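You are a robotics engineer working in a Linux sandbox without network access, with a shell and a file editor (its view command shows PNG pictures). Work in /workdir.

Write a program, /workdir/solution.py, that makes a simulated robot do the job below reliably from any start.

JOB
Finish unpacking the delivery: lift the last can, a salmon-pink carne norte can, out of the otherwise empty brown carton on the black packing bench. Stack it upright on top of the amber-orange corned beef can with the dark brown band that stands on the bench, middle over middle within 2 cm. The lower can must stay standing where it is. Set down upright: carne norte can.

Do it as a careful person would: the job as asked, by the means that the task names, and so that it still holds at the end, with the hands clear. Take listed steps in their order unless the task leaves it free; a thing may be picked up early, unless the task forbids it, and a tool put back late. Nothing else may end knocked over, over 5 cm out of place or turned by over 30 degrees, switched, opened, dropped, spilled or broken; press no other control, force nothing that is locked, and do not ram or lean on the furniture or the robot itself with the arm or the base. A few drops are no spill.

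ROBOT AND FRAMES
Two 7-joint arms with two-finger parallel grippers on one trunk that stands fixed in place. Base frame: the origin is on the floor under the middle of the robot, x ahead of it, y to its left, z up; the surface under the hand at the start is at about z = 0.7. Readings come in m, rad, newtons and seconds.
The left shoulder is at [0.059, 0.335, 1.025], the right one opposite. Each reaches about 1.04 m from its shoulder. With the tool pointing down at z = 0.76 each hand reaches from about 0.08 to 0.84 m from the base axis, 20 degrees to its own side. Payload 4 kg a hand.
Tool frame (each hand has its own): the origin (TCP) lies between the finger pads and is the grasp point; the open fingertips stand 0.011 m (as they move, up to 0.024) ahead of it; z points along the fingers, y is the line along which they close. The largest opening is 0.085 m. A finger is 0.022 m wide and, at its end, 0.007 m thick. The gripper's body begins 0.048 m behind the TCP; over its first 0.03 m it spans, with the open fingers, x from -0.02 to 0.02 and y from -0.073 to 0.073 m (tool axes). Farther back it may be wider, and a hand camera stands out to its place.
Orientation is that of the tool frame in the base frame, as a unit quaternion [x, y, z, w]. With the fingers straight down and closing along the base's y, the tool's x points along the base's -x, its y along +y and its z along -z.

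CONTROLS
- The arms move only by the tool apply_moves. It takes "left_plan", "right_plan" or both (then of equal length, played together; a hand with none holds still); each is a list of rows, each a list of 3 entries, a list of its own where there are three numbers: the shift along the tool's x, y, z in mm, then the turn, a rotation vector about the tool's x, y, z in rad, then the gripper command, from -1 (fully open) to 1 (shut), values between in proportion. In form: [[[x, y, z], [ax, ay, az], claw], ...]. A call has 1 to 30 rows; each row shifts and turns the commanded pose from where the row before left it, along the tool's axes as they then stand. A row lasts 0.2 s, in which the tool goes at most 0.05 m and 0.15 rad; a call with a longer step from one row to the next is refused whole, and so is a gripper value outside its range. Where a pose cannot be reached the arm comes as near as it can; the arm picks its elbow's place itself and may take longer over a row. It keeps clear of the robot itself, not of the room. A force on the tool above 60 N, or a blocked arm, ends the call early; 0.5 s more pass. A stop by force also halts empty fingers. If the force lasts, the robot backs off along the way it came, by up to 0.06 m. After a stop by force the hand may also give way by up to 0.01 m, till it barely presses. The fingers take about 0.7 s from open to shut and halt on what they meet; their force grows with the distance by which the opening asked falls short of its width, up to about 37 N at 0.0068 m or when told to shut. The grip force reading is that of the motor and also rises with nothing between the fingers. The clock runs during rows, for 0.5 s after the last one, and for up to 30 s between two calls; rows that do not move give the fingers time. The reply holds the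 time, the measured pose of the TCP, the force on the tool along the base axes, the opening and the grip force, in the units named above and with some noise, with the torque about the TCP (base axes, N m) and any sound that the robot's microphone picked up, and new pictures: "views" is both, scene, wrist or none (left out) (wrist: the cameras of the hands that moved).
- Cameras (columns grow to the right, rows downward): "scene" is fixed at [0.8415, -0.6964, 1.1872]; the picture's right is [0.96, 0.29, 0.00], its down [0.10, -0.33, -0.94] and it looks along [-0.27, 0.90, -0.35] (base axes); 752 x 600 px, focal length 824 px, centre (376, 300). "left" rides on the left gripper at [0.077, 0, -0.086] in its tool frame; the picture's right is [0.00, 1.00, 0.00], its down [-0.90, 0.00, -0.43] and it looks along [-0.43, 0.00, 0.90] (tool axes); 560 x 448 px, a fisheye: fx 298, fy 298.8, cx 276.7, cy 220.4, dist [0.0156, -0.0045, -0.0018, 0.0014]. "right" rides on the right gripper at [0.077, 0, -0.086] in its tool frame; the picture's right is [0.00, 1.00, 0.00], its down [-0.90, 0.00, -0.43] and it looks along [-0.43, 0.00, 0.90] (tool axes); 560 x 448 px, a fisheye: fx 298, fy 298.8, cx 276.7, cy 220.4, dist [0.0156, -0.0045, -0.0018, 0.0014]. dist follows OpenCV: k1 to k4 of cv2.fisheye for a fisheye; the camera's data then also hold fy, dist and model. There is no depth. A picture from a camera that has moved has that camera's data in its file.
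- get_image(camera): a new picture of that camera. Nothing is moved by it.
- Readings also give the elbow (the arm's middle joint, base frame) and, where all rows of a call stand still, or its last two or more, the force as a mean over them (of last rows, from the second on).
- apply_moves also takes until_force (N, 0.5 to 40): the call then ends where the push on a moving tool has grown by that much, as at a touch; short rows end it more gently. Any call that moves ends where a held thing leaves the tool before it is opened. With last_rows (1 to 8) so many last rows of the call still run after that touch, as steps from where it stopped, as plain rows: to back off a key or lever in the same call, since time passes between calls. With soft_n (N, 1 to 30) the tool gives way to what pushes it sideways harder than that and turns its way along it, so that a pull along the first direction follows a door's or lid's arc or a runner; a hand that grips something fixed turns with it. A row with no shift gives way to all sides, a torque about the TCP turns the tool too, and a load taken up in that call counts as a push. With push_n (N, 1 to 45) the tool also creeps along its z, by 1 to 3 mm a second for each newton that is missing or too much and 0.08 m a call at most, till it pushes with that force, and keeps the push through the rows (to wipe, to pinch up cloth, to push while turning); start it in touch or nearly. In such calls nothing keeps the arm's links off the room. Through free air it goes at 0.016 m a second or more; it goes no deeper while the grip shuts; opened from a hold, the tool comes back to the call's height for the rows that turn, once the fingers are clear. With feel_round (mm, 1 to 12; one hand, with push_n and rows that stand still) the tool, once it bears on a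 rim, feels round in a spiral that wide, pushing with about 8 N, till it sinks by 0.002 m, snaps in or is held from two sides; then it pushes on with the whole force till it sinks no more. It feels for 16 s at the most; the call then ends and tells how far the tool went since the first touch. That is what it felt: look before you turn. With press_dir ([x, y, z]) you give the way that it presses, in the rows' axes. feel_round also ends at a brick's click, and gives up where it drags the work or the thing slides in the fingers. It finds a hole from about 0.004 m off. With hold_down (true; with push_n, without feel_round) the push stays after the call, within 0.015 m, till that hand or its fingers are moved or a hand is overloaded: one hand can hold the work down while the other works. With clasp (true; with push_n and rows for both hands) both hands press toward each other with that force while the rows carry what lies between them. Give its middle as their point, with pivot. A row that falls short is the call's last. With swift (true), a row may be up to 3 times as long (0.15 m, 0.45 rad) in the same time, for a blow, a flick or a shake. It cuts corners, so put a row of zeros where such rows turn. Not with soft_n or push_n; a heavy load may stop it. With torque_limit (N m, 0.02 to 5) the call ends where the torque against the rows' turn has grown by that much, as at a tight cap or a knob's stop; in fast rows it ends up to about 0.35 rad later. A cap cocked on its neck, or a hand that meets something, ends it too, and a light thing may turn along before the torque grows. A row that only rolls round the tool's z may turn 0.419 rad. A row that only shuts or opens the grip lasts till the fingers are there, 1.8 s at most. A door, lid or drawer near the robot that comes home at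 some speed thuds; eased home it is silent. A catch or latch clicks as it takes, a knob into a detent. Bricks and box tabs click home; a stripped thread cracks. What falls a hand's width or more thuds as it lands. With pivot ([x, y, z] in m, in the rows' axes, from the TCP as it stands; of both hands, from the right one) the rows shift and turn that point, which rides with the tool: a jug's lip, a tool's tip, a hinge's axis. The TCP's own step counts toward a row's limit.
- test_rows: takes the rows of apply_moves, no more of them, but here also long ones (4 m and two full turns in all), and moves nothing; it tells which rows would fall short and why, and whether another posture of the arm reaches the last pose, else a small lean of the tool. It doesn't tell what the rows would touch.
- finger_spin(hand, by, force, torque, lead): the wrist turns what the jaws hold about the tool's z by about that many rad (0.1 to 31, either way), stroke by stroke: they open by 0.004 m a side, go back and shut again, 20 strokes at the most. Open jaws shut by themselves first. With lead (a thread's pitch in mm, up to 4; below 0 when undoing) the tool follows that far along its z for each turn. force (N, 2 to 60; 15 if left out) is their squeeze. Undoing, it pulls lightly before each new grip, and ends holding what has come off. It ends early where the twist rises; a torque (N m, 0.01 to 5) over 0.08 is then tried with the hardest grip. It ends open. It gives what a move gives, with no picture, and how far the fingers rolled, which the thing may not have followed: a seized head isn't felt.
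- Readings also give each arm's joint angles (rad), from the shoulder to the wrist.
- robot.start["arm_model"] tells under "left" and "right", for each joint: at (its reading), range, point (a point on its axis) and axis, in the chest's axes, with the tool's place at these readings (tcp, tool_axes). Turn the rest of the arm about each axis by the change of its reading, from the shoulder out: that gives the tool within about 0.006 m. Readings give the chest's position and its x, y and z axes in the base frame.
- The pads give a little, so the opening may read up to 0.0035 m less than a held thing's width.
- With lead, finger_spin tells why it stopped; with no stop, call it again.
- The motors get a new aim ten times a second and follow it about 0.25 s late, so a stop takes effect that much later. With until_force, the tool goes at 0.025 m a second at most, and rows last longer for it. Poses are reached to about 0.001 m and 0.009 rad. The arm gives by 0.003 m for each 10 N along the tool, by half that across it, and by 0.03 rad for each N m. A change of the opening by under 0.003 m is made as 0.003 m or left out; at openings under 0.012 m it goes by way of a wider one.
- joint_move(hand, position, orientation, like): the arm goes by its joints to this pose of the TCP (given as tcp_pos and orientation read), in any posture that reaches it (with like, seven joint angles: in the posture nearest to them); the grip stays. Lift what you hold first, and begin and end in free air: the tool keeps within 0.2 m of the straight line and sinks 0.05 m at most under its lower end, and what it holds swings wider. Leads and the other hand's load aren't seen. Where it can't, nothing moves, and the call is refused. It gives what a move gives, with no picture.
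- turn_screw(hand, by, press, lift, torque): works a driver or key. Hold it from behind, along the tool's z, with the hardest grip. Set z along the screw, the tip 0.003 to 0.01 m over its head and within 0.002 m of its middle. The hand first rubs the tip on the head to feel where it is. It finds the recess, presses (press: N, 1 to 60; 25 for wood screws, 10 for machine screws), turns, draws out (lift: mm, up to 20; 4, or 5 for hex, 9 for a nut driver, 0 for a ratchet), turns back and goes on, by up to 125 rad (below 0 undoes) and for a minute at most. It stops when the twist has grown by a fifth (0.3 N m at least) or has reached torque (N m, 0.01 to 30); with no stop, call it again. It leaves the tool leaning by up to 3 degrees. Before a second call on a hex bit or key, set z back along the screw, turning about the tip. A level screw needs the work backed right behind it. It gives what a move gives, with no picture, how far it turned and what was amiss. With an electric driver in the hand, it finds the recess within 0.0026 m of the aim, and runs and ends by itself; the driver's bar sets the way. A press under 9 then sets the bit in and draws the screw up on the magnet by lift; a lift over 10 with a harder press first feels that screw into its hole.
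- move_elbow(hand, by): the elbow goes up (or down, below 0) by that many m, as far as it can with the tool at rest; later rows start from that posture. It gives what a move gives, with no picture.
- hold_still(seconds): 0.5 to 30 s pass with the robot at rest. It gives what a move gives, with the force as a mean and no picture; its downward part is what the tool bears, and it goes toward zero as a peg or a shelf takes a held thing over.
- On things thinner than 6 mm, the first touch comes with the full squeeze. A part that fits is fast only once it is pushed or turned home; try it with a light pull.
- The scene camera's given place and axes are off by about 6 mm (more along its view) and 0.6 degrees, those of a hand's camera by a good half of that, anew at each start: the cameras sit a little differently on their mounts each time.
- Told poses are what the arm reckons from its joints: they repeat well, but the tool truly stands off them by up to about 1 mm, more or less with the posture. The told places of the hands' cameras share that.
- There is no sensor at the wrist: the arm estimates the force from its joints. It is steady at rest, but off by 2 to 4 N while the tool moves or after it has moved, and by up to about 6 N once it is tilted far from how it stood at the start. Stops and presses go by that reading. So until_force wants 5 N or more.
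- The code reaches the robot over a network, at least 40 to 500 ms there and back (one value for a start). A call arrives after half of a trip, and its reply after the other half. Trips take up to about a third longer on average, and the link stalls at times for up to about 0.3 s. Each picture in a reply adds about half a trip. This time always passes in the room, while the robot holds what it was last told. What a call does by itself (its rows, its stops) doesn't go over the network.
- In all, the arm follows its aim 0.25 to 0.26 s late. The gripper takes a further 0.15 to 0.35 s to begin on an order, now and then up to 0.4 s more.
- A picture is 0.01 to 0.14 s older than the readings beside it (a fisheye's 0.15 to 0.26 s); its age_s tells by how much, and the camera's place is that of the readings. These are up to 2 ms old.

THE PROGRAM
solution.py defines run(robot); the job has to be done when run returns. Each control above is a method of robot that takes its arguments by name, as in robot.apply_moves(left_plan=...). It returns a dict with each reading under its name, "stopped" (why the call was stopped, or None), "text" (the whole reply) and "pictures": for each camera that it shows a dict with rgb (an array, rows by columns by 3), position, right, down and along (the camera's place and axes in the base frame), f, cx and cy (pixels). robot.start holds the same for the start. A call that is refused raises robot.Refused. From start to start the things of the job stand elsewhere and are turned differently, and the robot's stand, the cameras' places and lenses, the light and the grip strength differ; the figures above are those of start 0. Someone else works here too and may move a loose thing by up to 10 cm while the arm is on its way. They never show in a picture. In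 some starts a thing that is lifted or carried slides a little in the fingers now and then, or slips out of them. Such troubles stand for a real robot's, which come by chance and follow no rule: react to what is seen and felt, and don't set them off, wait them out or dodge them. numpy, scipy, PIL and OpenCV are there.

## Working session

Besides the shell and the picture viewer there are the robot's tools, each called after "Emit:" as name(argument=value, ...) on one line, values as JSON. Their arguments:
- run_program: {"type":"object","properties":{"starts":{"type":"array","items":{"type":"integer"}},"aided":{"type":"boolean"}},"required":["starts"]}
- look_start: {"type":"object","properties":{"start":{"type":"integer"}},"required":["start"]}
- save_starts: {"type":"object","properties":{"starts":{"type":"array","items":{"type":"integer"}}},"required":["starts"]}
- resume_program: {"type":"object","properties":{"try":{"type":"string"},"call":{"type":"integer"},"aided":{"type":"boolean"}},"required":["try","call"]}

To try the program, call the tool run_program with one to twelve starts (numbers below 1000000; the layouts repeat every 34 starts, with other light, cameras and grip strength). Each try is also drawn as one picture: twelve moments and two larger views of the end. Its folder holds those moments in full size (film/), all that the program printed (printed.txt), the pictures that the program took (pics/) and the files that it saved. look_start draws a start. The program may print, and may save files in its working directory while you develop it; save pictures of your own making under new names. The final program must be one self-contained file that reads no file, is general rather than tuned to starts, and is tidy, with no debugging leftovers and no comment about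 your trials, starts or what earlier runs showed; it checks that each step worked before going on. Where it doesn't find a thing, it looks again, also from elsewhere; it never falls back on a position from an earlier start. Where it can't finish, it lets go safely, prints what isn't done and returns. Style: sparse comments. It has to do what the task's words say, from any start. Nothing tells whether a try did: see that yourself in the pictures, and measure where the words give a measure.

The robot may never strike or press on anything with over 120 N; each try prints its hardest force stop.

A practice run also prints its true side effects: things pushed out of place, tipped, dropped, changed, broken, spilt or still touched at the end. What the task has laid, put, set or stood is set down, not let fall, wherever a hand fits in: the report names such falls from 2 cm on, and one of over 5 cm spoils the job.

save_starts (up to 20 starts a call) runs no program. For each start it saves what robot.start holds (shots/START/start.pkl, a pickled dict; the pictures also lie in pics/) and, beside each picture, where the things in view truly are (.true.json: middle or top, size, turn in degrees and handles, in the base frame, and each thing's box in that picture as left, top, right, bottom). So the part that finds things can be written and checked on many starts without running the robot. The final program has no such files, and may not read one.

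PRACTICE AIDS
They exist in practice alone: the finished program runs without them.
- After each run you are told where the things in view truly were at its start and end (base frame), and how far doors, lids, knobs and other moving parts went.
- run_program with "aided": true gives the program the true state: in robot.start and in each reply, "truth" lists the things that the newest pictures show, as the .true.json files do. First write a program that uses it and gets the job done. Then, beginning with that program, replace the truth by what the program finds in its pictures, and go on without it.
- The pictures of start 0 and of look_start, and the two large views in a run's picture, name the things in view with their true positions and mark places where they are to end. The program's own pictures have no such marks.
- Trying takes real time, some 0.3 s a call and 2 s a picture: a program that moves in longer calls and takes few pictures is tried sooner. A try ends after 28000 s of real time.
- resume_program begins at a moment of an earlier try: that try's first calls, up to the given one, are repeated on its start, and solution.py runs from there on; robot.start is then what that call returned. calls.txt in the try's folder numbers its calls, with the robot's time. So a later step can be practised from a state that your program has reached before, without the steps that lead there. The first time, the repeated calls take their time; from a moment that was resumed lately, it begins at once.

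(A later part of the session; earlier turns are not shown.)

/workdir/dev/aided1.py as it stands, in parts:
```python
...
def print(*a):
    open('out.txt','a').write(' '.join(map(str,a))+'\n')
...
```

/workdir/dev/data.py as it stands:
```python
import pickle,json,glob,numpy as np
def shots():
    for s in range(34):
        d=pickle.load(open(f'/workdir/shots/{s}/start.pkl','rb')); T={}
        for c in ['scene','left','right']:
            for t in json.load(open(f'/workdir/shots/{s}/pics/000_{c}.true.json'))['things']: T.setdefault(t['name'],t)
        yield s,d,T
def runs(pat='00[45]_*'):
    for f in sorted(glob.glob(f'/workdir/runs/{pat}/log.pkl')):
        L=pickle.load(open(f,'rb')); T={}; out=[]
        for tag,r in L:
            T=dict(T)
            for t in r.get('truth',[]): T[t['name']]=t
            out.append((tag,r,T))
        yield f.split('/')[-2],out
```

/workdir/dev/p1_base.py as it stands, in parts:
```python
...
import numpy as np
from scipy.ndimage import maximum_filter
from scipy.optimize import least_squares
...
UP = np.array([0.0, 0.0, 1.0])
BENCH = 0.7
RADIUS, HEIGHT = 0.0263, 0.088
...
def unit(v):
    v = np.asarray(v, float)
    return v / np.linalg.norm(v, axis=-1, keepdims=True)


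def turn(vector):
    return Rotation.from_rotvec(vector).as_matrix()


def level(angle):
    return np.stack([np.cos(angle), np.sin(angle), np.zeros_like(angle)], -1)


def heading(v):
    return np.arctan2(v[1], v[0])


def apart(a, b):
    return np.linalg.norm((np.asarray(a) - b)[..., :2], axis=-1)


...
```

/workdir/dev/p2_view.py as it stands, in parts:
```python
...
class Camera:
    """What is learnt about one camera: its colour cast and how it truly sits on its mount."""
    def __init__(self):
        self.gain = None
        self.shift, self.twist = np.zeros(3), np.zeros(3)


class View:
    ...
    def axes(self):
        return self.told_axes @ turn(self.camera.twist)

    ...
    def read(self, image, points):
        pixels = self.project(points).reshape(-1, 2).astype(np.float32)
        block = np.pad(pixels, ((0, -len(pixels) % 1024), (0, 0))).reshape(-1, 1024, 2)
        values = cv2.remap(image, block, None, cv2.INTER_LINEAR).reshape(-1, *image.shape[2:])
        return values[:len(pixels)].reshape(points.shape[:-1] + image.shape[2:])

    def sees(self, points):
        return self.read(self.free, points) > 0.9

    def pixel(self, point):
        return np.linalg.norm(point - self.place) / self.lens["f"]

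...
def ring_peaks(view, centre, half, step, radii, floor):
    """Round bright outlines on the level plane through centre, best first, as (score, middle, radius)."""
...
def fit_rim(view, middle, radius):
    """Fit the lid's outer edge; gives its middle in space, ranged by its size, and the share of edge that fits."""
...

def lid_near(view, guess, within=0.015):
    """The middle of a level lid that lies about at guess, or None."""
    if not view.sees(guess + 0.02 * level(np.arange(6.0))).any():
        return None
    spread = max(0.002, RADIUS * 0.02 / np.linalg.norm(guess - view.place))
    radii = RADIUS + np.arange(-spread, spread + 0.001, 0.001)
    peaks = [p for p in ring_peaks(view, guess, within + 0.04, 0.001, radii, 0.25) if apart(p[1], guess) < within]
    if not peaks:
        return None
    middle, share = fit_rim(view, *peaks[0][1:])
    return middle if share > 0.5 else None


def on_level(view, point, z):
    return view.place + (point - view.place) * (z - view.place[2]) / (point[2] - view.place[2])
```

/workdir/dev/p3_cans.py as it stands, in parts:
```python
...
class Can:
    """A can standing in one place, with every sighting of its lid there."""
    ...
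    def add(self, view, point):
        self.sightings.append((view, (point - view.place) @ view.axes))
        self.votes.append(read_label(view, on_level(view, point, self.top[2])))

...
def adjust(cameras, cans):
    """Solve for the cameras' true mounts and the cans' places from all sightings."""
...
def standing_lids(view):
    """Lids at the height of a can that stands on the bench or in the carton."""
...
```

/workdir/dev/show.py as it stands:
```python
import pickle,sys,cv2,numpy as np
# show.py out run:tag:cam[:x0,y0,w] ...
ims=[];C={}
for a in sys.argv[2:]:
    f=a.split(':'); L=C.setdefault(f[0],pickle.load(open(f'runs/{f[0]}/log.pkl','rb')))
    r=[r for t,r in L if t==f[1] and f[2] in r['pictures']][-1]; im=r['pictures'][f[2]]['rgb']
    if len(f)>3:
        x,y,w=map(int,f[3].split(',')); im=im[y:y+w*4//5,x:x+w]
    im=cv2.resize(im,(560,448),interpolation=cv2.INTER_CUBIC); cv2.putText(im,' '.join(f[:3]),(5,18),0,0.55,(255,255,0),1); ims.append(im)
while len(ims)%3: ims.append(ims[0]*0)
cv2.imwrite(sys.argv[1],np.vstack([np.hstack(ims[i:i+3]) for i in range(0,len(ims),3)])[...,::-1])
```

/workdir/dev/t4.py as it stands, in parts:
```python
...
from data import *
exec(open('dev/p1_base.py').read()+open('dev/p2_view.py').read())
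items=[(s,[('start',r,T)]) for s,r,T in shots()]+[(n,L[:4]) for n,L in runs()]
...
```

View /workdir/dev/m0.png

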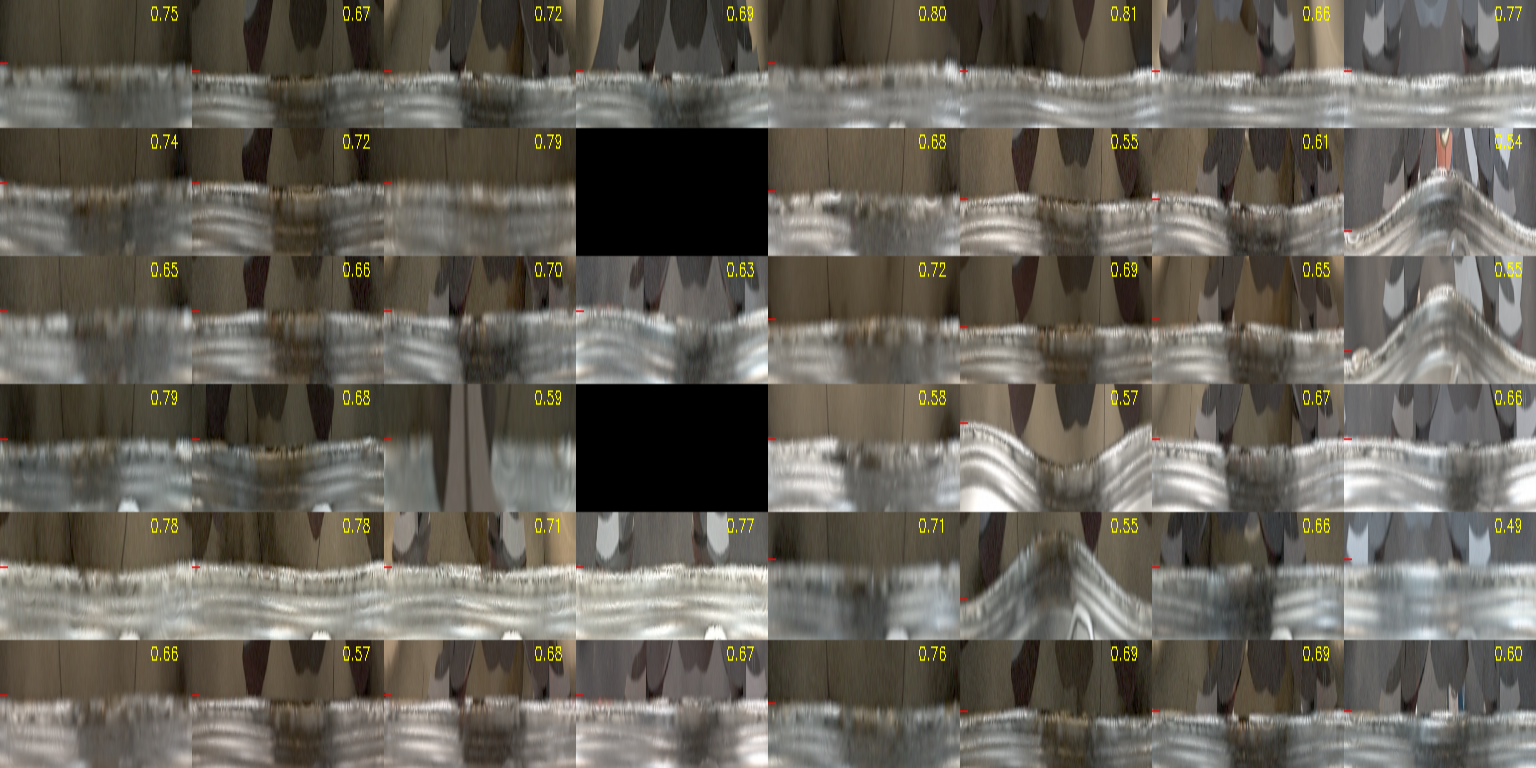

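```bash
cd /workdir; python - <<'E'
s=open('dev/p2_view.py').read()
s=s.replace("""        self.shift, self.twist = np.zeros(3), np.zeros(3)
""","""        self.shift, self.twist, self.bleed = np.zeros(3), np.zeros(3), 0.0
""")
s=s.replace("""        return self.read(self.free, points) > 0.9
""","""        before_fingers = np.linalg.norm(points - self.place, axis=-1) < 0.125
        return (self.read(self.free, points) > 0.9) | before_fingers
""")
a=s.index("def lid_near"); b=s.index("def on_level")
s=s[:a]+'''def lid_near(view, guess, within=0.015):
    """The middle of a level lid that lies about at guess, or None. Of its rings the outermost counts."""
    if not view.sees(guess + 0.02 * level(np.arange(6.0))).any():
        return None
    spread = max(0.002, RADIUS * 0.02 / np.linalg.norm(guess - view.place))
    fits = []
    for radius in RADIUS + np.arange(-spread, spread + 0.001, 0.001):
        peaks = [p for p in ring_peaks(view, guess, within + 0.04, 0.001, [radius], 0.25) if apart(p[1], guess) < within]
        fits += [fit_rim(view, *peak[1:]) for peak in peaks[:1]]
    enough = max([0.5] + [share - 0.2 for _, share in fits])
    return min((p for p, share in fits if share > enough), key=lambda p: np.linalg.norm(p - view.place), default=None)


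'''+s[b:]
open('dev/p2_view.py','w').write(s)
E
cat > dev/t5.py <<'E'
import sys,time; sys.path.insert(0,'dev')
from data import *
exec(''.join(open('dev/'+f).read() for f in ['p1_base.py','p2_view.py','p3_cans.py']))
np.set_printoptions(suppress=True,precision=1,linewidth=200)
CAL={}
for n,L in runs(*sys.argv[1:]):
    cams={k:Camera() for k in ['left','right','scene']}; cans=[]
    D={t:(r,T) for t,r,T in L}; h='left' if D['shut'][0]['left_grip_width']<0.06 else 'right'
    out=[]
    for tag,r,T in L:
        if tag=='shut': break
        for c,p in r['pictures'].items():
            if c=='scene' and tag!='start': continue
            v=View(c,p,r,cams[c])
            if tag in('near','down'):
                top=np.array(T['carne norte can']['centre'])+[0,0,.044]; k=min(cans,key=lambda c:apart(c.top,top))
                q=lid_near(v,k.top)
                if q is None: print('none',tag)
                else: k.add(v,q)
                continue
            for q in standing_lids(v):
                t=on_level(v,q,0.79); m=[k for k in cans if apart(k.top,t)<0.04]
                if not m: cans.append(Can(t)); m=cans[-1:]
                m[0].add(v,q)
        t0=time.time(); adjust(cams,cans); dt=time.time()-t0
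        if tag in('above','near','down'):
            for k in ['carne norte can']+['corned beef can']*(tag=='down'):
                top=np.array(T[k]['centre'])+[0,0,.044]; c=min(cans,key=lambda c:apart(c.top,top)); out.append(str((c.top-top)*1000))
    out.append('|')
    for tag in ['down','shut','lift1','lift2','carry','over','away']:
        if tag not in D: continue
        r,T=D[tag]; v=View(h,r['pictures'][h],r,cams[h]); top=np.array(T['carne norte can']['centre'])+[0,0,.044]; q=lid_near(v,top)
        if q is None: out.append('none'); continue
        q=v.place+(q-v.place)*(1+cams[h].bleed*v.pixel(q)/RADIUS)
        out.append(str((q-top)*1000))
    print(n[4:],h[0],*out); CAL[n]=cams
pickle.dump({n:{k:vars(c) for k,c in v.items()} for n,v in CAL.items()},open('dev/cal.pkl','wb'))
E
time python dev/t5.py
```

```text
start0 r [-1.  -0.2  1.5] [-0.8 -0.2  1.2] [-0.5  0.1  0.6] [-0.9 -0.1 -0.1] | [-0.6  0.  -0. ] [-0.5 -0.  -0.4] [-1.3 -0.1  0.4] [-0.1 -0.5  0.7] [-0.2  0.2  1.4] [-0.8 -0.4  1.6] [-0.2  0.   2. ]
start1 l [ 1.1  1.  -0.5] [ 1.1  0.9 -0.3] [ 1.   1.  -0.1] [-0.1  0.9  0.8] | [1.1 0.8 0.3] [ 1.3  0.5 -0.3] [1.1 0.2 0.2] [1.1 0.1 0.2] [ 0.4  0.8 -0.6] [ 1.3  0.1 -0.9] [-2.9  1.3  0. ]
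start10 r [-0.5  1.2 -1.4] [-0.4  1.2 -2. ] [-0.5  1.1 -2.2] [ 0.  -0.2 -0.5] | [-0.5  1.  -2.3] [-0.2  0.6 -3.5] [-0.1  0.2 -2.9] none
start16 r [ 1.1  1.2 -0.1] [ 1.1  1.2 -0.2] [ 1.2  1.2 -0.4] [ 1.3  0.5 -1.2] | [ 1.1  1.2 -0.7] [ 1.2  1.  -1.5] [ 1.3  0.3 -0.9] [1.  1.3 0.1] [-0.4  2.2 -6.7] [1.2 1.  0. ] [-2.2 -1.6 -2. ]
start2 r [ 0.7 -0.4 -2.3] [ 0.8 -0.3 -2.4] [ 0.8 -0.3 -2.3] [-0.3 -1.  -0.5] | [ 1.3 -0.7 -2.8] [ 1.4 -0.5 -3.2] [ 1.1  0.  -2.7] [ 1.7  0.3 -2.1] [ 1.5 -0.5 -3.1] [ 1.  -0.8 -2.1] [ 2.1  3.7 -1.6]
start25 r [ 1.  -1.5 -3.1] [ 0.9 -1.7 -3. ] [ 0.9 -1.7 -2.9] [ 1.3 -1.7 -0.1] | [ 0.9 -1.6 -2.8] [ 0.8 -1.6 -3.2] [ 0.6 -1.7 -3.9] [ 1.7 -1.3 -2.9] [  3.   -2.7 -18.1] [ 1.3 -1.2 -1.6] [ 2.7 -3.7 -1.5]
start27 l [ 1.4  0.3 -1.1] [ 1.3  0.4 -1. ] [ 1.5  0.3 -1.4] [ 1.3  0.5 -1.3] | [ 1.4  0.2 -1.9] [ 1.3 -0.5 -2.4] none [ 1.2 -0.6 -2. ]
start28 r [-0.5 -0.8 -1.2] [-0.7 -1.  -1.3] [-0.6 -1.  -1.9] [-0.1 -1.3 -0.4] | [-0.7 -1.1 -2.2] [-0.7 -1.9 -2.7] [-1.  -1.1 -1.4] [-0.7 -1.9 -1.6] [ 0.9 -1.1 -2.2] [ 0.3 -0.7 -1.6] [ 0.1 -1.6 -1.2]
start35 l [ 1.8  1.6 -1.1] [ 1.6  1.6 -1.2] [ 1.7  1.7 -1.4] [ 0.8  0.8 -0.6] | [ 1.7  1.6 -1.6] [ 1.9  1.5 -1.4] [ 1.9  0.6 -1.3] [ 1.5  0.5 -1.6] [ 1.4  0.1 -2.1] [ 2.   0.5 -2.5] [ 1.4  0.2 -1.3]
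start5 l [-0.9  1.1 -0.1] [-1.1  0.9  0.7] [-1.1  0.9  0.6] [ 0.3 -0.8  2.2] | [-1.3  0.8  0.5] [-1.4  0.8  0.3] [-0.8  0.1 -0.1] [-0.9  0.5  0.4] [-1.1  0.8  0.6] [-0.3  0.5  1.6] [-0.5  1.4  2.1]
start6 r [-1.5 -0.2  1.3] [-1.5 -0.3  1.6] [-1.5 -0.2  1.3] [-2.6 -0.   0.5] | [-1.3 -0.6  1. ] [-1.  -0.7  1. ] [-2.  -1.1  1.7] [-1.6 -0.6  2.5] [-1.8 -1.5  1. ] [-1.3 -0.9  2.2] [-2.1 -0.4  2.1]
start7 r [ 0.5  0.  -1.3] [ 0.4  0.  -1.3] [ 0.5  0.1 -1.5] [-0.3 -0.2 -1.5] | [ 0.5  0.1 -2. ] [ 0.6 -0.1 -2.3] [ 0.3 -0.3 -1.3] [ 1.  -0.3 -0.9] [ 1.4 -2.5  6. ] [ 0.6 -0.4 -0.3] [ 0.3  0.2 -0.7]
real	0m38.877s
user	0m38.624s
sys	0m0.556s
```

```bash
cd /workdir; python dev/show.py dev/m0.png 005_start16:carry:right 005_start25:carry:right 005_start7:carry:right 005_start35:carry:left 005_start35:side:right 005_start25:side:left 2>&1 | tail -3; grep -h -E "^(carry|over|lift2)" runs/005_start{16,25,7}/out.txt | cut -c1-220
```

```text
lift2 right err [-0.8  0.5 -0.1] 0.003 q4 0.309 F [-0.9, -1.4, -2.0] w 0.0532 39.4 None 37.7 | [0.86, -0.048, 0.947] 0 [-10.   0.  17.] [0.672, -0.164, 0.744]
carry right err [ 0.2 -0.6 -1.6] 0.003 q4 1.827 F [-1.2, -1.4, -2.2] w 0.0532 39.3 None 41.1 | [0.605, -0.183, 0.946] 0 [-10.  -0.  17.] [0.672, -0.164, 0.744]
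over right err [ 0.2  0.1 -0.2] 0.002 q4 1.709 F [-0.3, -2.5, -1.1] w 0.0532 39.8 None 43.8 | [0.673, -0.164, 0.851] 0 [-10.   0.  17.] [0.672, -0.164, 0.744]
lift2 right err [0.2 0.5 0.2] 0.008 q4 0.255 F [0.9, 1.9, -1.6] w 0.0532 44.2 None 37.5 | [0.86, -0.048, 0.948] 1 [-10.  -0.  16.] [0.458, -0.183, 0.744]
carry right err [-0.9  1.9 -0.1] 0.002 q4 2.381 F [2.0, 0.8, -1.6] w 0.0528 43.2 None 42.9 | [0.389, -0.206, 0.944] 1 [-14.  -1.  18.] [0.458, -0.183, 0.744]
over right err [ 0.1 -0.8  0. ] 0.006 q4 2.396 F [2.0, 0.2, -1.6] w 0.0524 42.5 None 46.6 | [0.454, -0.186, 0.846] 2 [-17.   1.  19.] [0.458, -0.183, 0.744]
lift2 right err [ 0.7 -0.7  0.2] 0.002 q4 0.262 F [-2.3, 0.6, -2.4] w 0.053 27.6 None 35.9 | [0.862, -0.049, 0.949] 0 [-9.  0. 16.] [0.678, -0.131, 0.744]
carry right err [ 0.3 -0.9  0.2] 0.004 q4 1.773 F [-0.9, -2.7, -0.9] w 0.053 27.8 None 39.2 | [0.612, -0.154, 0.949] 0 [-9.  0. 16.] [0.678, -0.131, 0.744]
over right err [ 0.6  0.3 -0.5] 0.004 q4 1.649 F [-1.2, 0.7, -1.2] w 0.053 27.6 None 41.7 | [0.679, -0.131, 0.852] 0 [-9.  0. 16.] [0.678, -0.131, 0.744]
```

View /workdir/dev/m0.png

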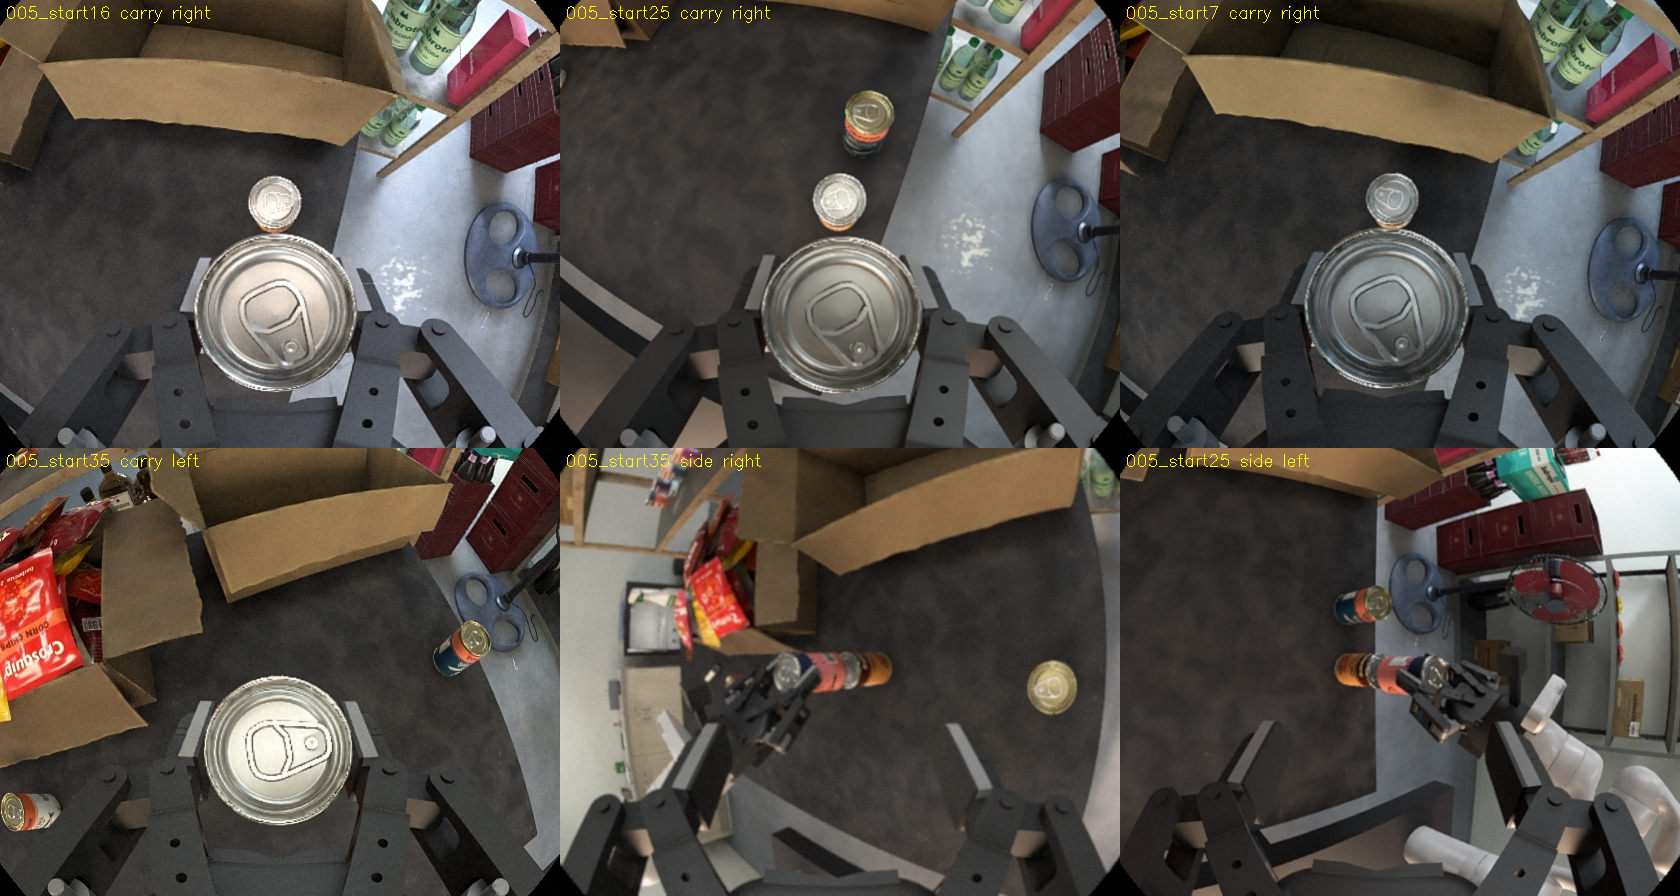

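```bash
cd /workdir; cat > dev/t7.py <<'E'
import sys,time; sys.path.insert(0,'dev')
from data import *
exec(''.join(open('dev/'+f).read() for f in ['p1_base.py','p2_view.py','p3_cans.py']))
CAL=pickle.load(open('dev/cal.pkl','rb'))
def cams_of(n):
    out={}
    for k,d in CAL[n].items(): out[k]=Camera(); vars(out[k]).update(d)
    return out
if __name__=='__main__':
    zs=[0.874,0.957,0.94,0.704,0.80,0.83]; acc={z:0 for z in zs}; W={z:0 for z in zs}
    xs=np.arange(1.02,0.66,-0.001); ys=np.arange(0.24,-0.32,-0.001)
    P=np.stack([*np.meshgrid(xs,ys,indexing='ij'),np.zeros((len(xs),len(ys)))],-1)
    for n,L in runs():
        cams=cams_of(n); off=np.array(L[2][2]['carne norte can']['centre'])-[0.883,-0.042,0.748]; off[2]=0
        for tag,r,T in L:
            if tag not in('survey','above','carry'): continue
            for c,p in r['pictures'].items():
                if c=='scene': continue
                v=View(c,p,r,cams[c])
                for z in zs:
                    Q=P+off+z*UP; im=v.read(cv2.GaussianBlur(v.log,(0,0),0.7),Q); gx,gy=np.gradient(im,axis=(0,1))
                    m=np.sqrt((gx**2+gy**2).sum(-1)); m=m/(m+0.08); w=v.sees(Q)
                    acc[z]=acc[z]+m*w; W[z]=W[z]+w
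    print([ (k,v) for k,v in L[-1][2].items() if 'carne' in k or 'carton' in k])
    ims=[]
    for z in zs:
        im=np.clip((acc[z]/(W[z]+1)-0.1)*450,0,255).astype(np.uint8); im=cv2.cvtColor(im,cv2.COLOR_GRAY2BGR)
        for x in np.arange(0.7,1.01,0.05): im[int(round((1.02-x)*1000)),::10]=(0,255,255); cv2.putText(im,'%.2f'%x,(0,int((1.02-x)*1000)),0,0.35,(0,255,255))
        for y in np.arange(-0.3,0.21,0.05): im[::10,int(round((0.24-y)*1000))]=(0,255,255); cv2.putText(im,'%.2f'%y,(int((0.24-y)*1000),355),0,0.35,(0,255,255))
        cv2.putText(im,'z %.3f'%z,(450,15),0,0.5,(0,255,0)); ims.append(im)
    cv2.imwrite('dev/m0.png',np.vstack([np.hstack(ims[:3]),np.hstack(ims[3:])]))
E
time python dev/t7.py
```

```text
[('carne norte can', {'name': 'carne norte can', 'centre': [0.678, -0.131, 0.828], 'size': [0.053, 0.053, 0.088], 'yaw': -107.0, 'tilt': 0, 'foot_top_z': [0.784, 0.872]}), ('snack carton right flap', {'name': 'snack carton right flap', 'centre': [0.762, 0.206, 0.843], 'handles': [[0.762, 0.174, 0.841]], 'moves': 'turns', 'axis': [1.0, 0.0, 0.0], 'pivot': [0.643, 0.262, 0.847], 'now': 184.0, 'shut_open': [0.0, 130.0]}), ('can carton left flap', {'name': 'can carton left flap', 'centre': [0.838, 0.148, 0.904], 'handles': [[0.837, 0.16, 0.926]], 'moves': 'turns', 'axis': [-1.0, -0.02, 0.0], 'pivot': [0.926, 0.132, 0.869], 'now': 118.0, 'shut_open': [0.0, 130.0]}), ('snack carton front flap', {'name': 'snack carton front flap', 'centre': [0.616, 0.443, 0.792], 'handles': [[0.608, 0.442, 0.769]], 'moves': 'turns', 'axis': [0.0, -1.0, 0.0], 'pivot': [0.638, 0.617, 0.852], 'now': 250.0, 'shut_open': [0.0, 130.0]}), ('can carton front flap', {'name': 'can carton front flap', 'centre': [0.744, -0.05, 0.833], 'handles': [[0.738, -0.06, 0.813]], 'moves': 'turns', 'axis':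 [0.07, -1.0, 0.0], 'pivot': [0.744, 0.123, 0.874], 'now': 252.0, 'shut_open': [0.0, 130.0]}), ('can carton right flap', {'name': 'can carton right flap', 'centre': [0.867, -0.233, 0.838], 'handles': [[0.866, -0.249, 0.819]], 'moves': 'turns', 'axis': [0.93, 0.37, 0.0], 'pivot': [0.779, -0.241, 0.869], 'now': 232.0, 'shut_open': [0.0, 130.0]}), ('can carton back flap', {'name': 'can carton back flap', 'centre': [0.944, -0.021, 0.916], 'handles': [[0.95, -0.025, 0.936]], 'moves': 'turns', 'axis': [0.01, 1.0, 0.0], 'pivot': [0.93, -0.176, 0.874], 'now': 106.0, 'shut_open': [0.0, 130.0]}), ('can carton', {'name': 'can carton', 'centre': [0.84, -0.055, 0.786], 'size': [0.378, 0.2, 0.173], 'yaw': -90.0, 'tilt': 0, 'foot_top_z': [0.7, 0.873]})]
real	0m9.573s
user	0m9.828s
sys	0m0.297s
```

View /workdir/dev/m0.png

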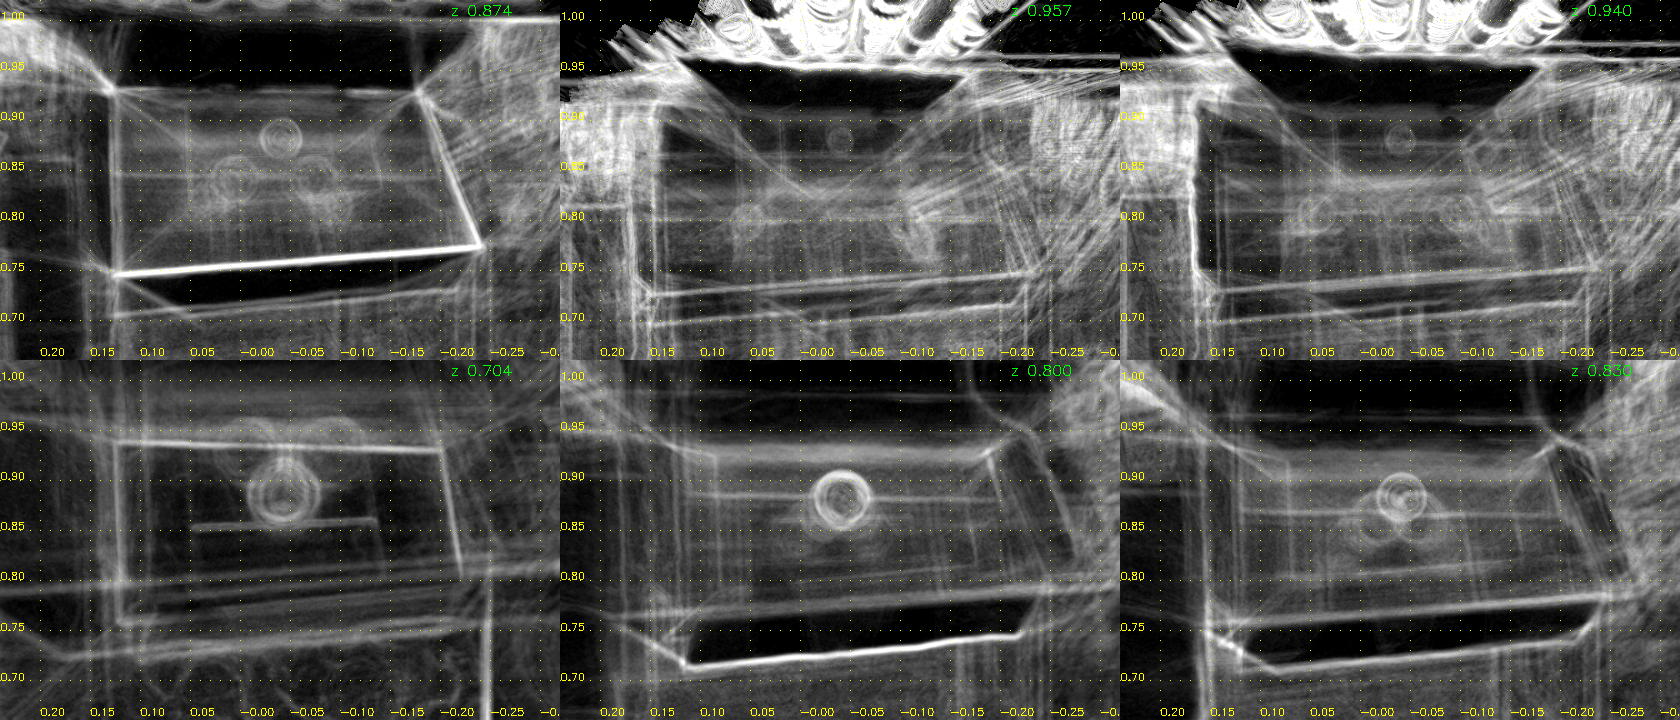

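```bash
cd /workdir; cat > dev/p4_carton.py <<'E'


def outline(view, foot, heights, lean_limit):
    """Sideways shift at foot and lean of a can's outline, both along the level line across the view, or None."""
    across = level(heading(view.place - foot) + np.pi / 2)
    step, rises = 0.00025, np.linspace(*heights, 24)
    offsets = np.arange(-0.07, 0.07, step)
    points = foot + rises[:, None, None] * UP + offsets[:, None] * across
    reach = 0.7 * view.pixel(foot) * across
    edge = np.linalg.norm(view.read(view.log, points + reach) - view.read(view.log, points - reach), axis=-1)
    free = cv2.erode(view.sees(points).astype(np.float32), np.ones((1, 25)))
    edge = cv2.GaussianBlur(np.sqrt(edge ** 2 + 0.01), (0, 0), 1.5, sigmaY=0.3) * free
    shifts, best = np.arange(-0.015, 0.015, 0.0001), (0,)
    for lean in np.arange(-lean_limit, lean_limit + 0.001, 0.003):
        rows = [[np.interp(offsets + lean * rise, offsets, row) for rise, row in zip(rises, m)] for m in (edge, free)]
        profile = np.sum(rows[0], 0) / np.maximum(np.sum(rows[1], 0), 12)
        for radius in RADIUS + np.arange(-0.001, 0.0011, 0.0005):
            score = np.sqrt(np.interp(shifts - radius, offsets, profile) * np.interp(shifts + radius, offsets, profile))
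            best = max(best, (score.max(), shifts[score.argmax()], lean, radius))
    return best


class Carton:
    """The open carton. Its shape is given about its own middle, with heights over the bench."""

    RIM = np.array([[-0.094, 0.180, 0.174], [-0.066, -0.185, 0.174], [0.089, -0.123, 0.174], [0.090, 0.182, 0.174]])
    FLOOR = np.array([[-0.083, 0.175, 0.004], [-0.050, -0.168, 0.004], [0.090, -0.147, 0.004], [0.097, 0.179, 0.004]])
    FLAP_TIPS = {0: np.array([[-0.129, 0.165, 0.1], [-0.095, -0.163, 0.1]]),
                 2: np.array([[0.108, -0.115, 0.257], [0.120, 0.173, 0.257]]),
                 3: np.array([[0.080, 0.219, 0.24], [-0.090, 0.219, 0.24]])}

    def __init__(self, views):
        lines = [(c[i], c[(i + 1) % 4]) for c in (self.RIM, self.FLOOR) for i in range(4)]
        lines += self.FLAP_TIPS.values()
        del lines[4]
        marks = [(complex(*p[:2]), np.exp(-2j * (heading(b - a) + np.pi / 2)), a[2]) for a, b in lines
                 for p in np.linspace(a, b, int(apart(a, b) / 0.02))]
        spots, normals, heights = (np.array(column) for column in zip(*marks))
        corner, step, n = 0.05 - 0.8j, 0.002, (700, 800)
        plane = np.moveaxis(np.indices(n + (1,))[..., 0], 0, -1) * step + [corner.real, corner.imag, BENCH]
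        maps = {z: self.edges(views, plane + z * UP) for z in set(heights)}

        def search(blur, xs, ys, yaws):
            soft = {z: gaussian_filter(m, blur) for z, m in maps.items()}
            best = (-1,)
            for yaw in yaws:
                cells = (spots * np.exp(1j * yaw) - corner) / step
                score = sum((soft[z][np.ix_(xs + round(c.real), ys + round(c.imag))] * normal * np.exp(-2j * yaw)).real
                            for c, normal, z in zip(cells, normals, heights)) / len(spots)
                i, j = np.unravel_index(score.argmax(), score.shape)
                best = max(best, (score[i, j], xs[i], ys[j], yaw))
            return best

        _, x, y, yaw = search(2.5, np.arange(200, 560, 4), np.arange(-240, 240, 4), np.radians(np.arange(0, 360, 3)))
        near = np.arange(-6, 7)
        self.score, x, y, yaw = search(0.7, x + near, y + near, yaw + np.radians(near / 2))
        self.middle, self.axes = np.array([x * step, y * step, BENCH]), turn(yaw * UP)

    @staticmethod
    def edges(views, plane):
        """Edge strength and doubled direction, as complex numbers, on a level plane."""
        total, count = 0, 0.5
        for view in views:
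            gx, gy = np.gradient(view.read(cv2.GaussianBlur(view.log, (0, 0), 0.8), plane), axis=(0, 1))
            edge, seen = ((gx + 1j * gy) ** 2).sum(-1), view.sees(plane)
            total, count = total + seen * edge / (np.abs(edge) + 0.01), count + seen
        return (total / count).astype(np.complex64)

    def contains(self, point):
        local = (point - self.middle) @ self.axes
        return cv2.pointPolygonTest(self.RIM[:, :2].astype(np.float32), tuple(local[:2]), False) > 0

    def boxes(self):
        """Walls and flaps as (middle, axes, half sizes)."""
        rim, floor = (c @ self.axes.T + self.middle for c in (self.RIM, self.FLOOR))
        faces = [(i, (floor[i] + floor[(i + 1) % 4]) / 2) for i in range(4)]
        faces += [(i, self.axes @ tips.mean(0) + self.middle) for i, tips in self.FLAP_TIPS.items()]
        boxes = []
        for i, far in faces:
            a, b = rim[i], rim[(i + 1) % 4]
            along, normal = unit(b - a), unit(np.cross(b - a, far - a))
            down = np.cross(normal, along)
            half = np.array([apart(a, b) / 2, (far - a) @ down / 2, 0.003])
            boxes.append(((a + b) / 2 + down * half[1], np.column_stack([along, down, normal]), half))
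        return boxes
E
sed -i 's/from scipy.ndimage import maximum_filter/from scipy.ndimage import gaussian_filter, maximum_filter/' dev/p1_base.py
cat > dev/t8.py <<'E'
import sys; sys.path.insert(0,'dev')
from t7 import *
exec(open('dev/p4_carton.py').read())
np.set_printoptions(suppress=True,precision=1,linewidth=200)
for n,L in runs():
    cams=cams_of(n); D={t:(r,T) for t,r,T in L}; h='left' if D['shut'][0]['left_grip_width']<0.06 else 'right'; o='left' if h=='right' else 'right'
    V=[View(c,p,r,cams[c]) for tag,r,T in L if tag=='survey' for c,p in r['pictures'].items() if c!='scene']
    t0=time.time(); C=Carton(V); out=[n[4:],'%.2f'%C.score,(C.middle-L[2][2]['can carton']['centre'])[:2]*1000,'%.1f %.1fs'%(np.degrees(heading(C.axes[:,0])),time.time()-t0)]
    for tag in ['side','end']:
        if 'side' not in D: break
        r,T=D[tag]; v=View(o,r['pictures'][o],r,cams[o]); a=np.array(T['carne norte can']['centre']); b=np.array(T['corned beef can']['centre'])
        t0=time.time(); lo=outline(v,b+0.044*UP,(-0.08,-0.025),0); up=outline(v,a-0.044*UP,(0.004,0.06),0.2)
        out.append('| %.2f %.2f R %.1f %.1f  lo %.1f  rel(centre) %.1f lean %.1f true %d'%(lo[0],up[0],lo[3]*1e3,up[3]*1e3,lo[1]*1e3,(up[1]+0.044*up[2]-lo[1])*1e3,np.degrees(up[2]),T['carne norte can']['tilt']))
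    print(*out)
E
time python dev/t8.py; python - <<'E'
import sys; sys.path.insert(0,'/workdir/dev')
from data import *
A=np.array([np.r_[d['left_tcp_pos'],d['left_orientation'],d['right_tcp_pos'],d['right_orientation']] for s,d,T in shots()]); print(A.min(0).round(2)); print(A.max(0).round(2))
E
```

```text
[ 0.42  0.11  0.99 -0.    1.   -0.   -0.    0.42 -0.34  0.98 -0.    1.
  0.   -0.  ]
[ 0.53  0.38  1.09  0.    1.    0.    0.    0.55 -0.14  1.09  0.    1.
  0.    0.  ]Traceback (most recent call last):
  File "/workdir/dev/t8.py", line 8, in <module>
    t0=time.time(); C=Carton(V); out=[n[4:],'%.2f'%C.score,(C.middle-L[2][2]['can carton']['centre'])[:2]*1000,'%.1f %.1fs'%(np.degrees(heading(C.axes[:,0])),time.time()-t0)]
                                                                     ~~~~~~~^^^^^^^^^^^^^^
KeyError: 'can carton'

real	0m3.287s
user	0m3.056s
sys	0m0.345s
```

```bash
cd /workdir; sed -i "s/L\[2\]\[2\]\['can carton'\]\['centre'\]/(np.array(L[2][2]['carne norte can']['centre'])+[-0.043,-0.013,0])/" dev/t8.py; time python dev/t8.py
```

```text
start0 0.37 [0. 1.] 0.0 2.4s | 0.66 0.44 R 27.3 27.3  lo -0.5  rel(centre) -3.7 lean -7.7 true 1 | 0.68 0.51 R 27.3 25.3  lo -0.4  rel(centre) 2.6 lean -0.6 true 0
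start1 0.30 [0. 1.] 0.0 2.6s | 0.51 0.74 R 27.3 27.3  lo -0.2  rel(centre) 1.0 lean -0.3 true 0 | 0.51 0.65 R 27.3 27.3  lo 0.1  rel(centre) 0.7 lean -4.6 true 6
start10 0.34 [-2.  3.] -0.5 2.5s
start16 0.36 [2. 3.] 0.0 2.8s | 0.63 0.33 R 27.3 25.8  lo -1.0  rel(centre) -0.0 lean 2.3 true 0 | 0.63 0.34 R 27.3 25.8  lo -0.7  rel(centre) -1.7 lean 1.1 true 6
start2 0.34 [0. 1.] -0.5 2.5s | 0.52 0.39 R 26.8 26.3  lo 0.9  rel(centre) -1.1 lean -1.8 true 0 | 0.52 0.60 R 26.8 25.8  lo 0.9  rel(centre) 0.1 lean -1.0 true 6
start25 0.34 [ 0. -1.] -0.5 2.5s | 0.73 0.35 R 26.8 25.8  lo 3.2  rel(centre) 1.3 lean -0.3 true 2 | 0.72 0.34 R 26.8 25.8  lo 3.0  rel(centre) 0.5 lean -1.0 true 5
start27 0.37 [0. 1.] -0.5 2.7s
start28 0.34 [-2.  1.] -0.5 2.3s | 0.64 0.52 R 26.3 26.3  lo 0.1  rel(centre) 0.2 lean 0.1 true 1 | 0.63 0.78 R 26.3 26.3  lo -0.0  rel(centre) -0.7 lean 0.1 true 0
start35 0.30 [0. 3.] 0.0 2.6s | 0.40 0.59 R 27.3 27.3  lo 0.1  rel(centre) 0.7 lean -0.3 true 0 | 0.39 0.52 R 27.3 27.3  lo -0.3  rel(centre) 0.9 lean 0.6 true 0
start5 0.34 [0. 1.] -0.5 2.6s | 0.41 0.61 R 26.8 27.3  lo -0.2  rel(centre) 0.3 lean -0.3 true 0 | 0.41 0.89 R 26.8 26.8  lo -0.0  rel(centre) 0.2 lean 0.1 true 0
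start6 0.33 [-2.  1.] 0.0 2.6s | 0.54 0.33 R 27.3 26.3  lo 3.3  rel(centre) -2.5 lean -2.9 true 0 | 0.53 0.49 R 27.3 26.8  lo 3.3  rel(centre) -0.7 lean -1.1 true 0
start7 0.37 [0. 1.] -0.5 2.6s | 0.81 0.46 R 26.8 27.3  lo 0.5  rel(centre) 1.6 lean 2.1 true 0 | 0.82 0.72 R 26.8 26.8  lo 0.5  rel(centre) -0.8 lean -0.6 true 0
real	0m32.964s
user	0m30.709s
sys	0m2.171s
```

```bash
cd /workdir; cat > dev/t9.py <<'E'
import sys; sys.path.insert(0,'dev')
from t7 import *
exec(open('dev/p4_carton.py').read())
tiles=[]
for n,L in runs():
    cams=cams_of(n); D={t:(r,T) for t,r,T in L}; h='left' if D['shut'][0]['left_grip_width']<0.06 else 'right'; o='left' if h=='right' else 'right'
    if 'side' not in D: continue
    r,T=D['side']; v=View(o,r['pictures'][o],r,cams[o]); a=np.array(T['carne norte can']['centre']); foot=a-0.044*UP
    across=level(heading(v.place-foot)+np.pi/2); st=0.0004
    P=foot+np.arange(0.12,-0.13,-st)[:,None,None]*UP+np.arange(-0.06,0.06,st)[:,None]*across
    im=np.clip(v.read(v.rgb,P),0,255); im=(255*(im/255)**0.7).astype(np.uint8); m=v.sees(P).astype(np.uint8)
    im[(m-cv2.erode(m,np.ones((3,3))))>0]=(0,255,0)
    up=outline(v,foot,(0.004,0.06),0.2)
    for s in(-1,1):
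        for z in np.linspace(0.004,0.06,8): cv2.circle(im,(int((0.06+up[1]+up[2]*z+s*up[3])/st),int((0.12-z)/st)),1,(0,255,255),-1)
    cv2.putText(im,n[4:],(5,15),0,0.5,(255,255,0)); tiles.append(im)
cv2.imwrite('dev/m0.png',np.vstack([np.hstack(tiles[:5]),np.hstack(tiles[5:])])[...,::-1])
E
python dev/t9.py
```

```text
(no output)
```

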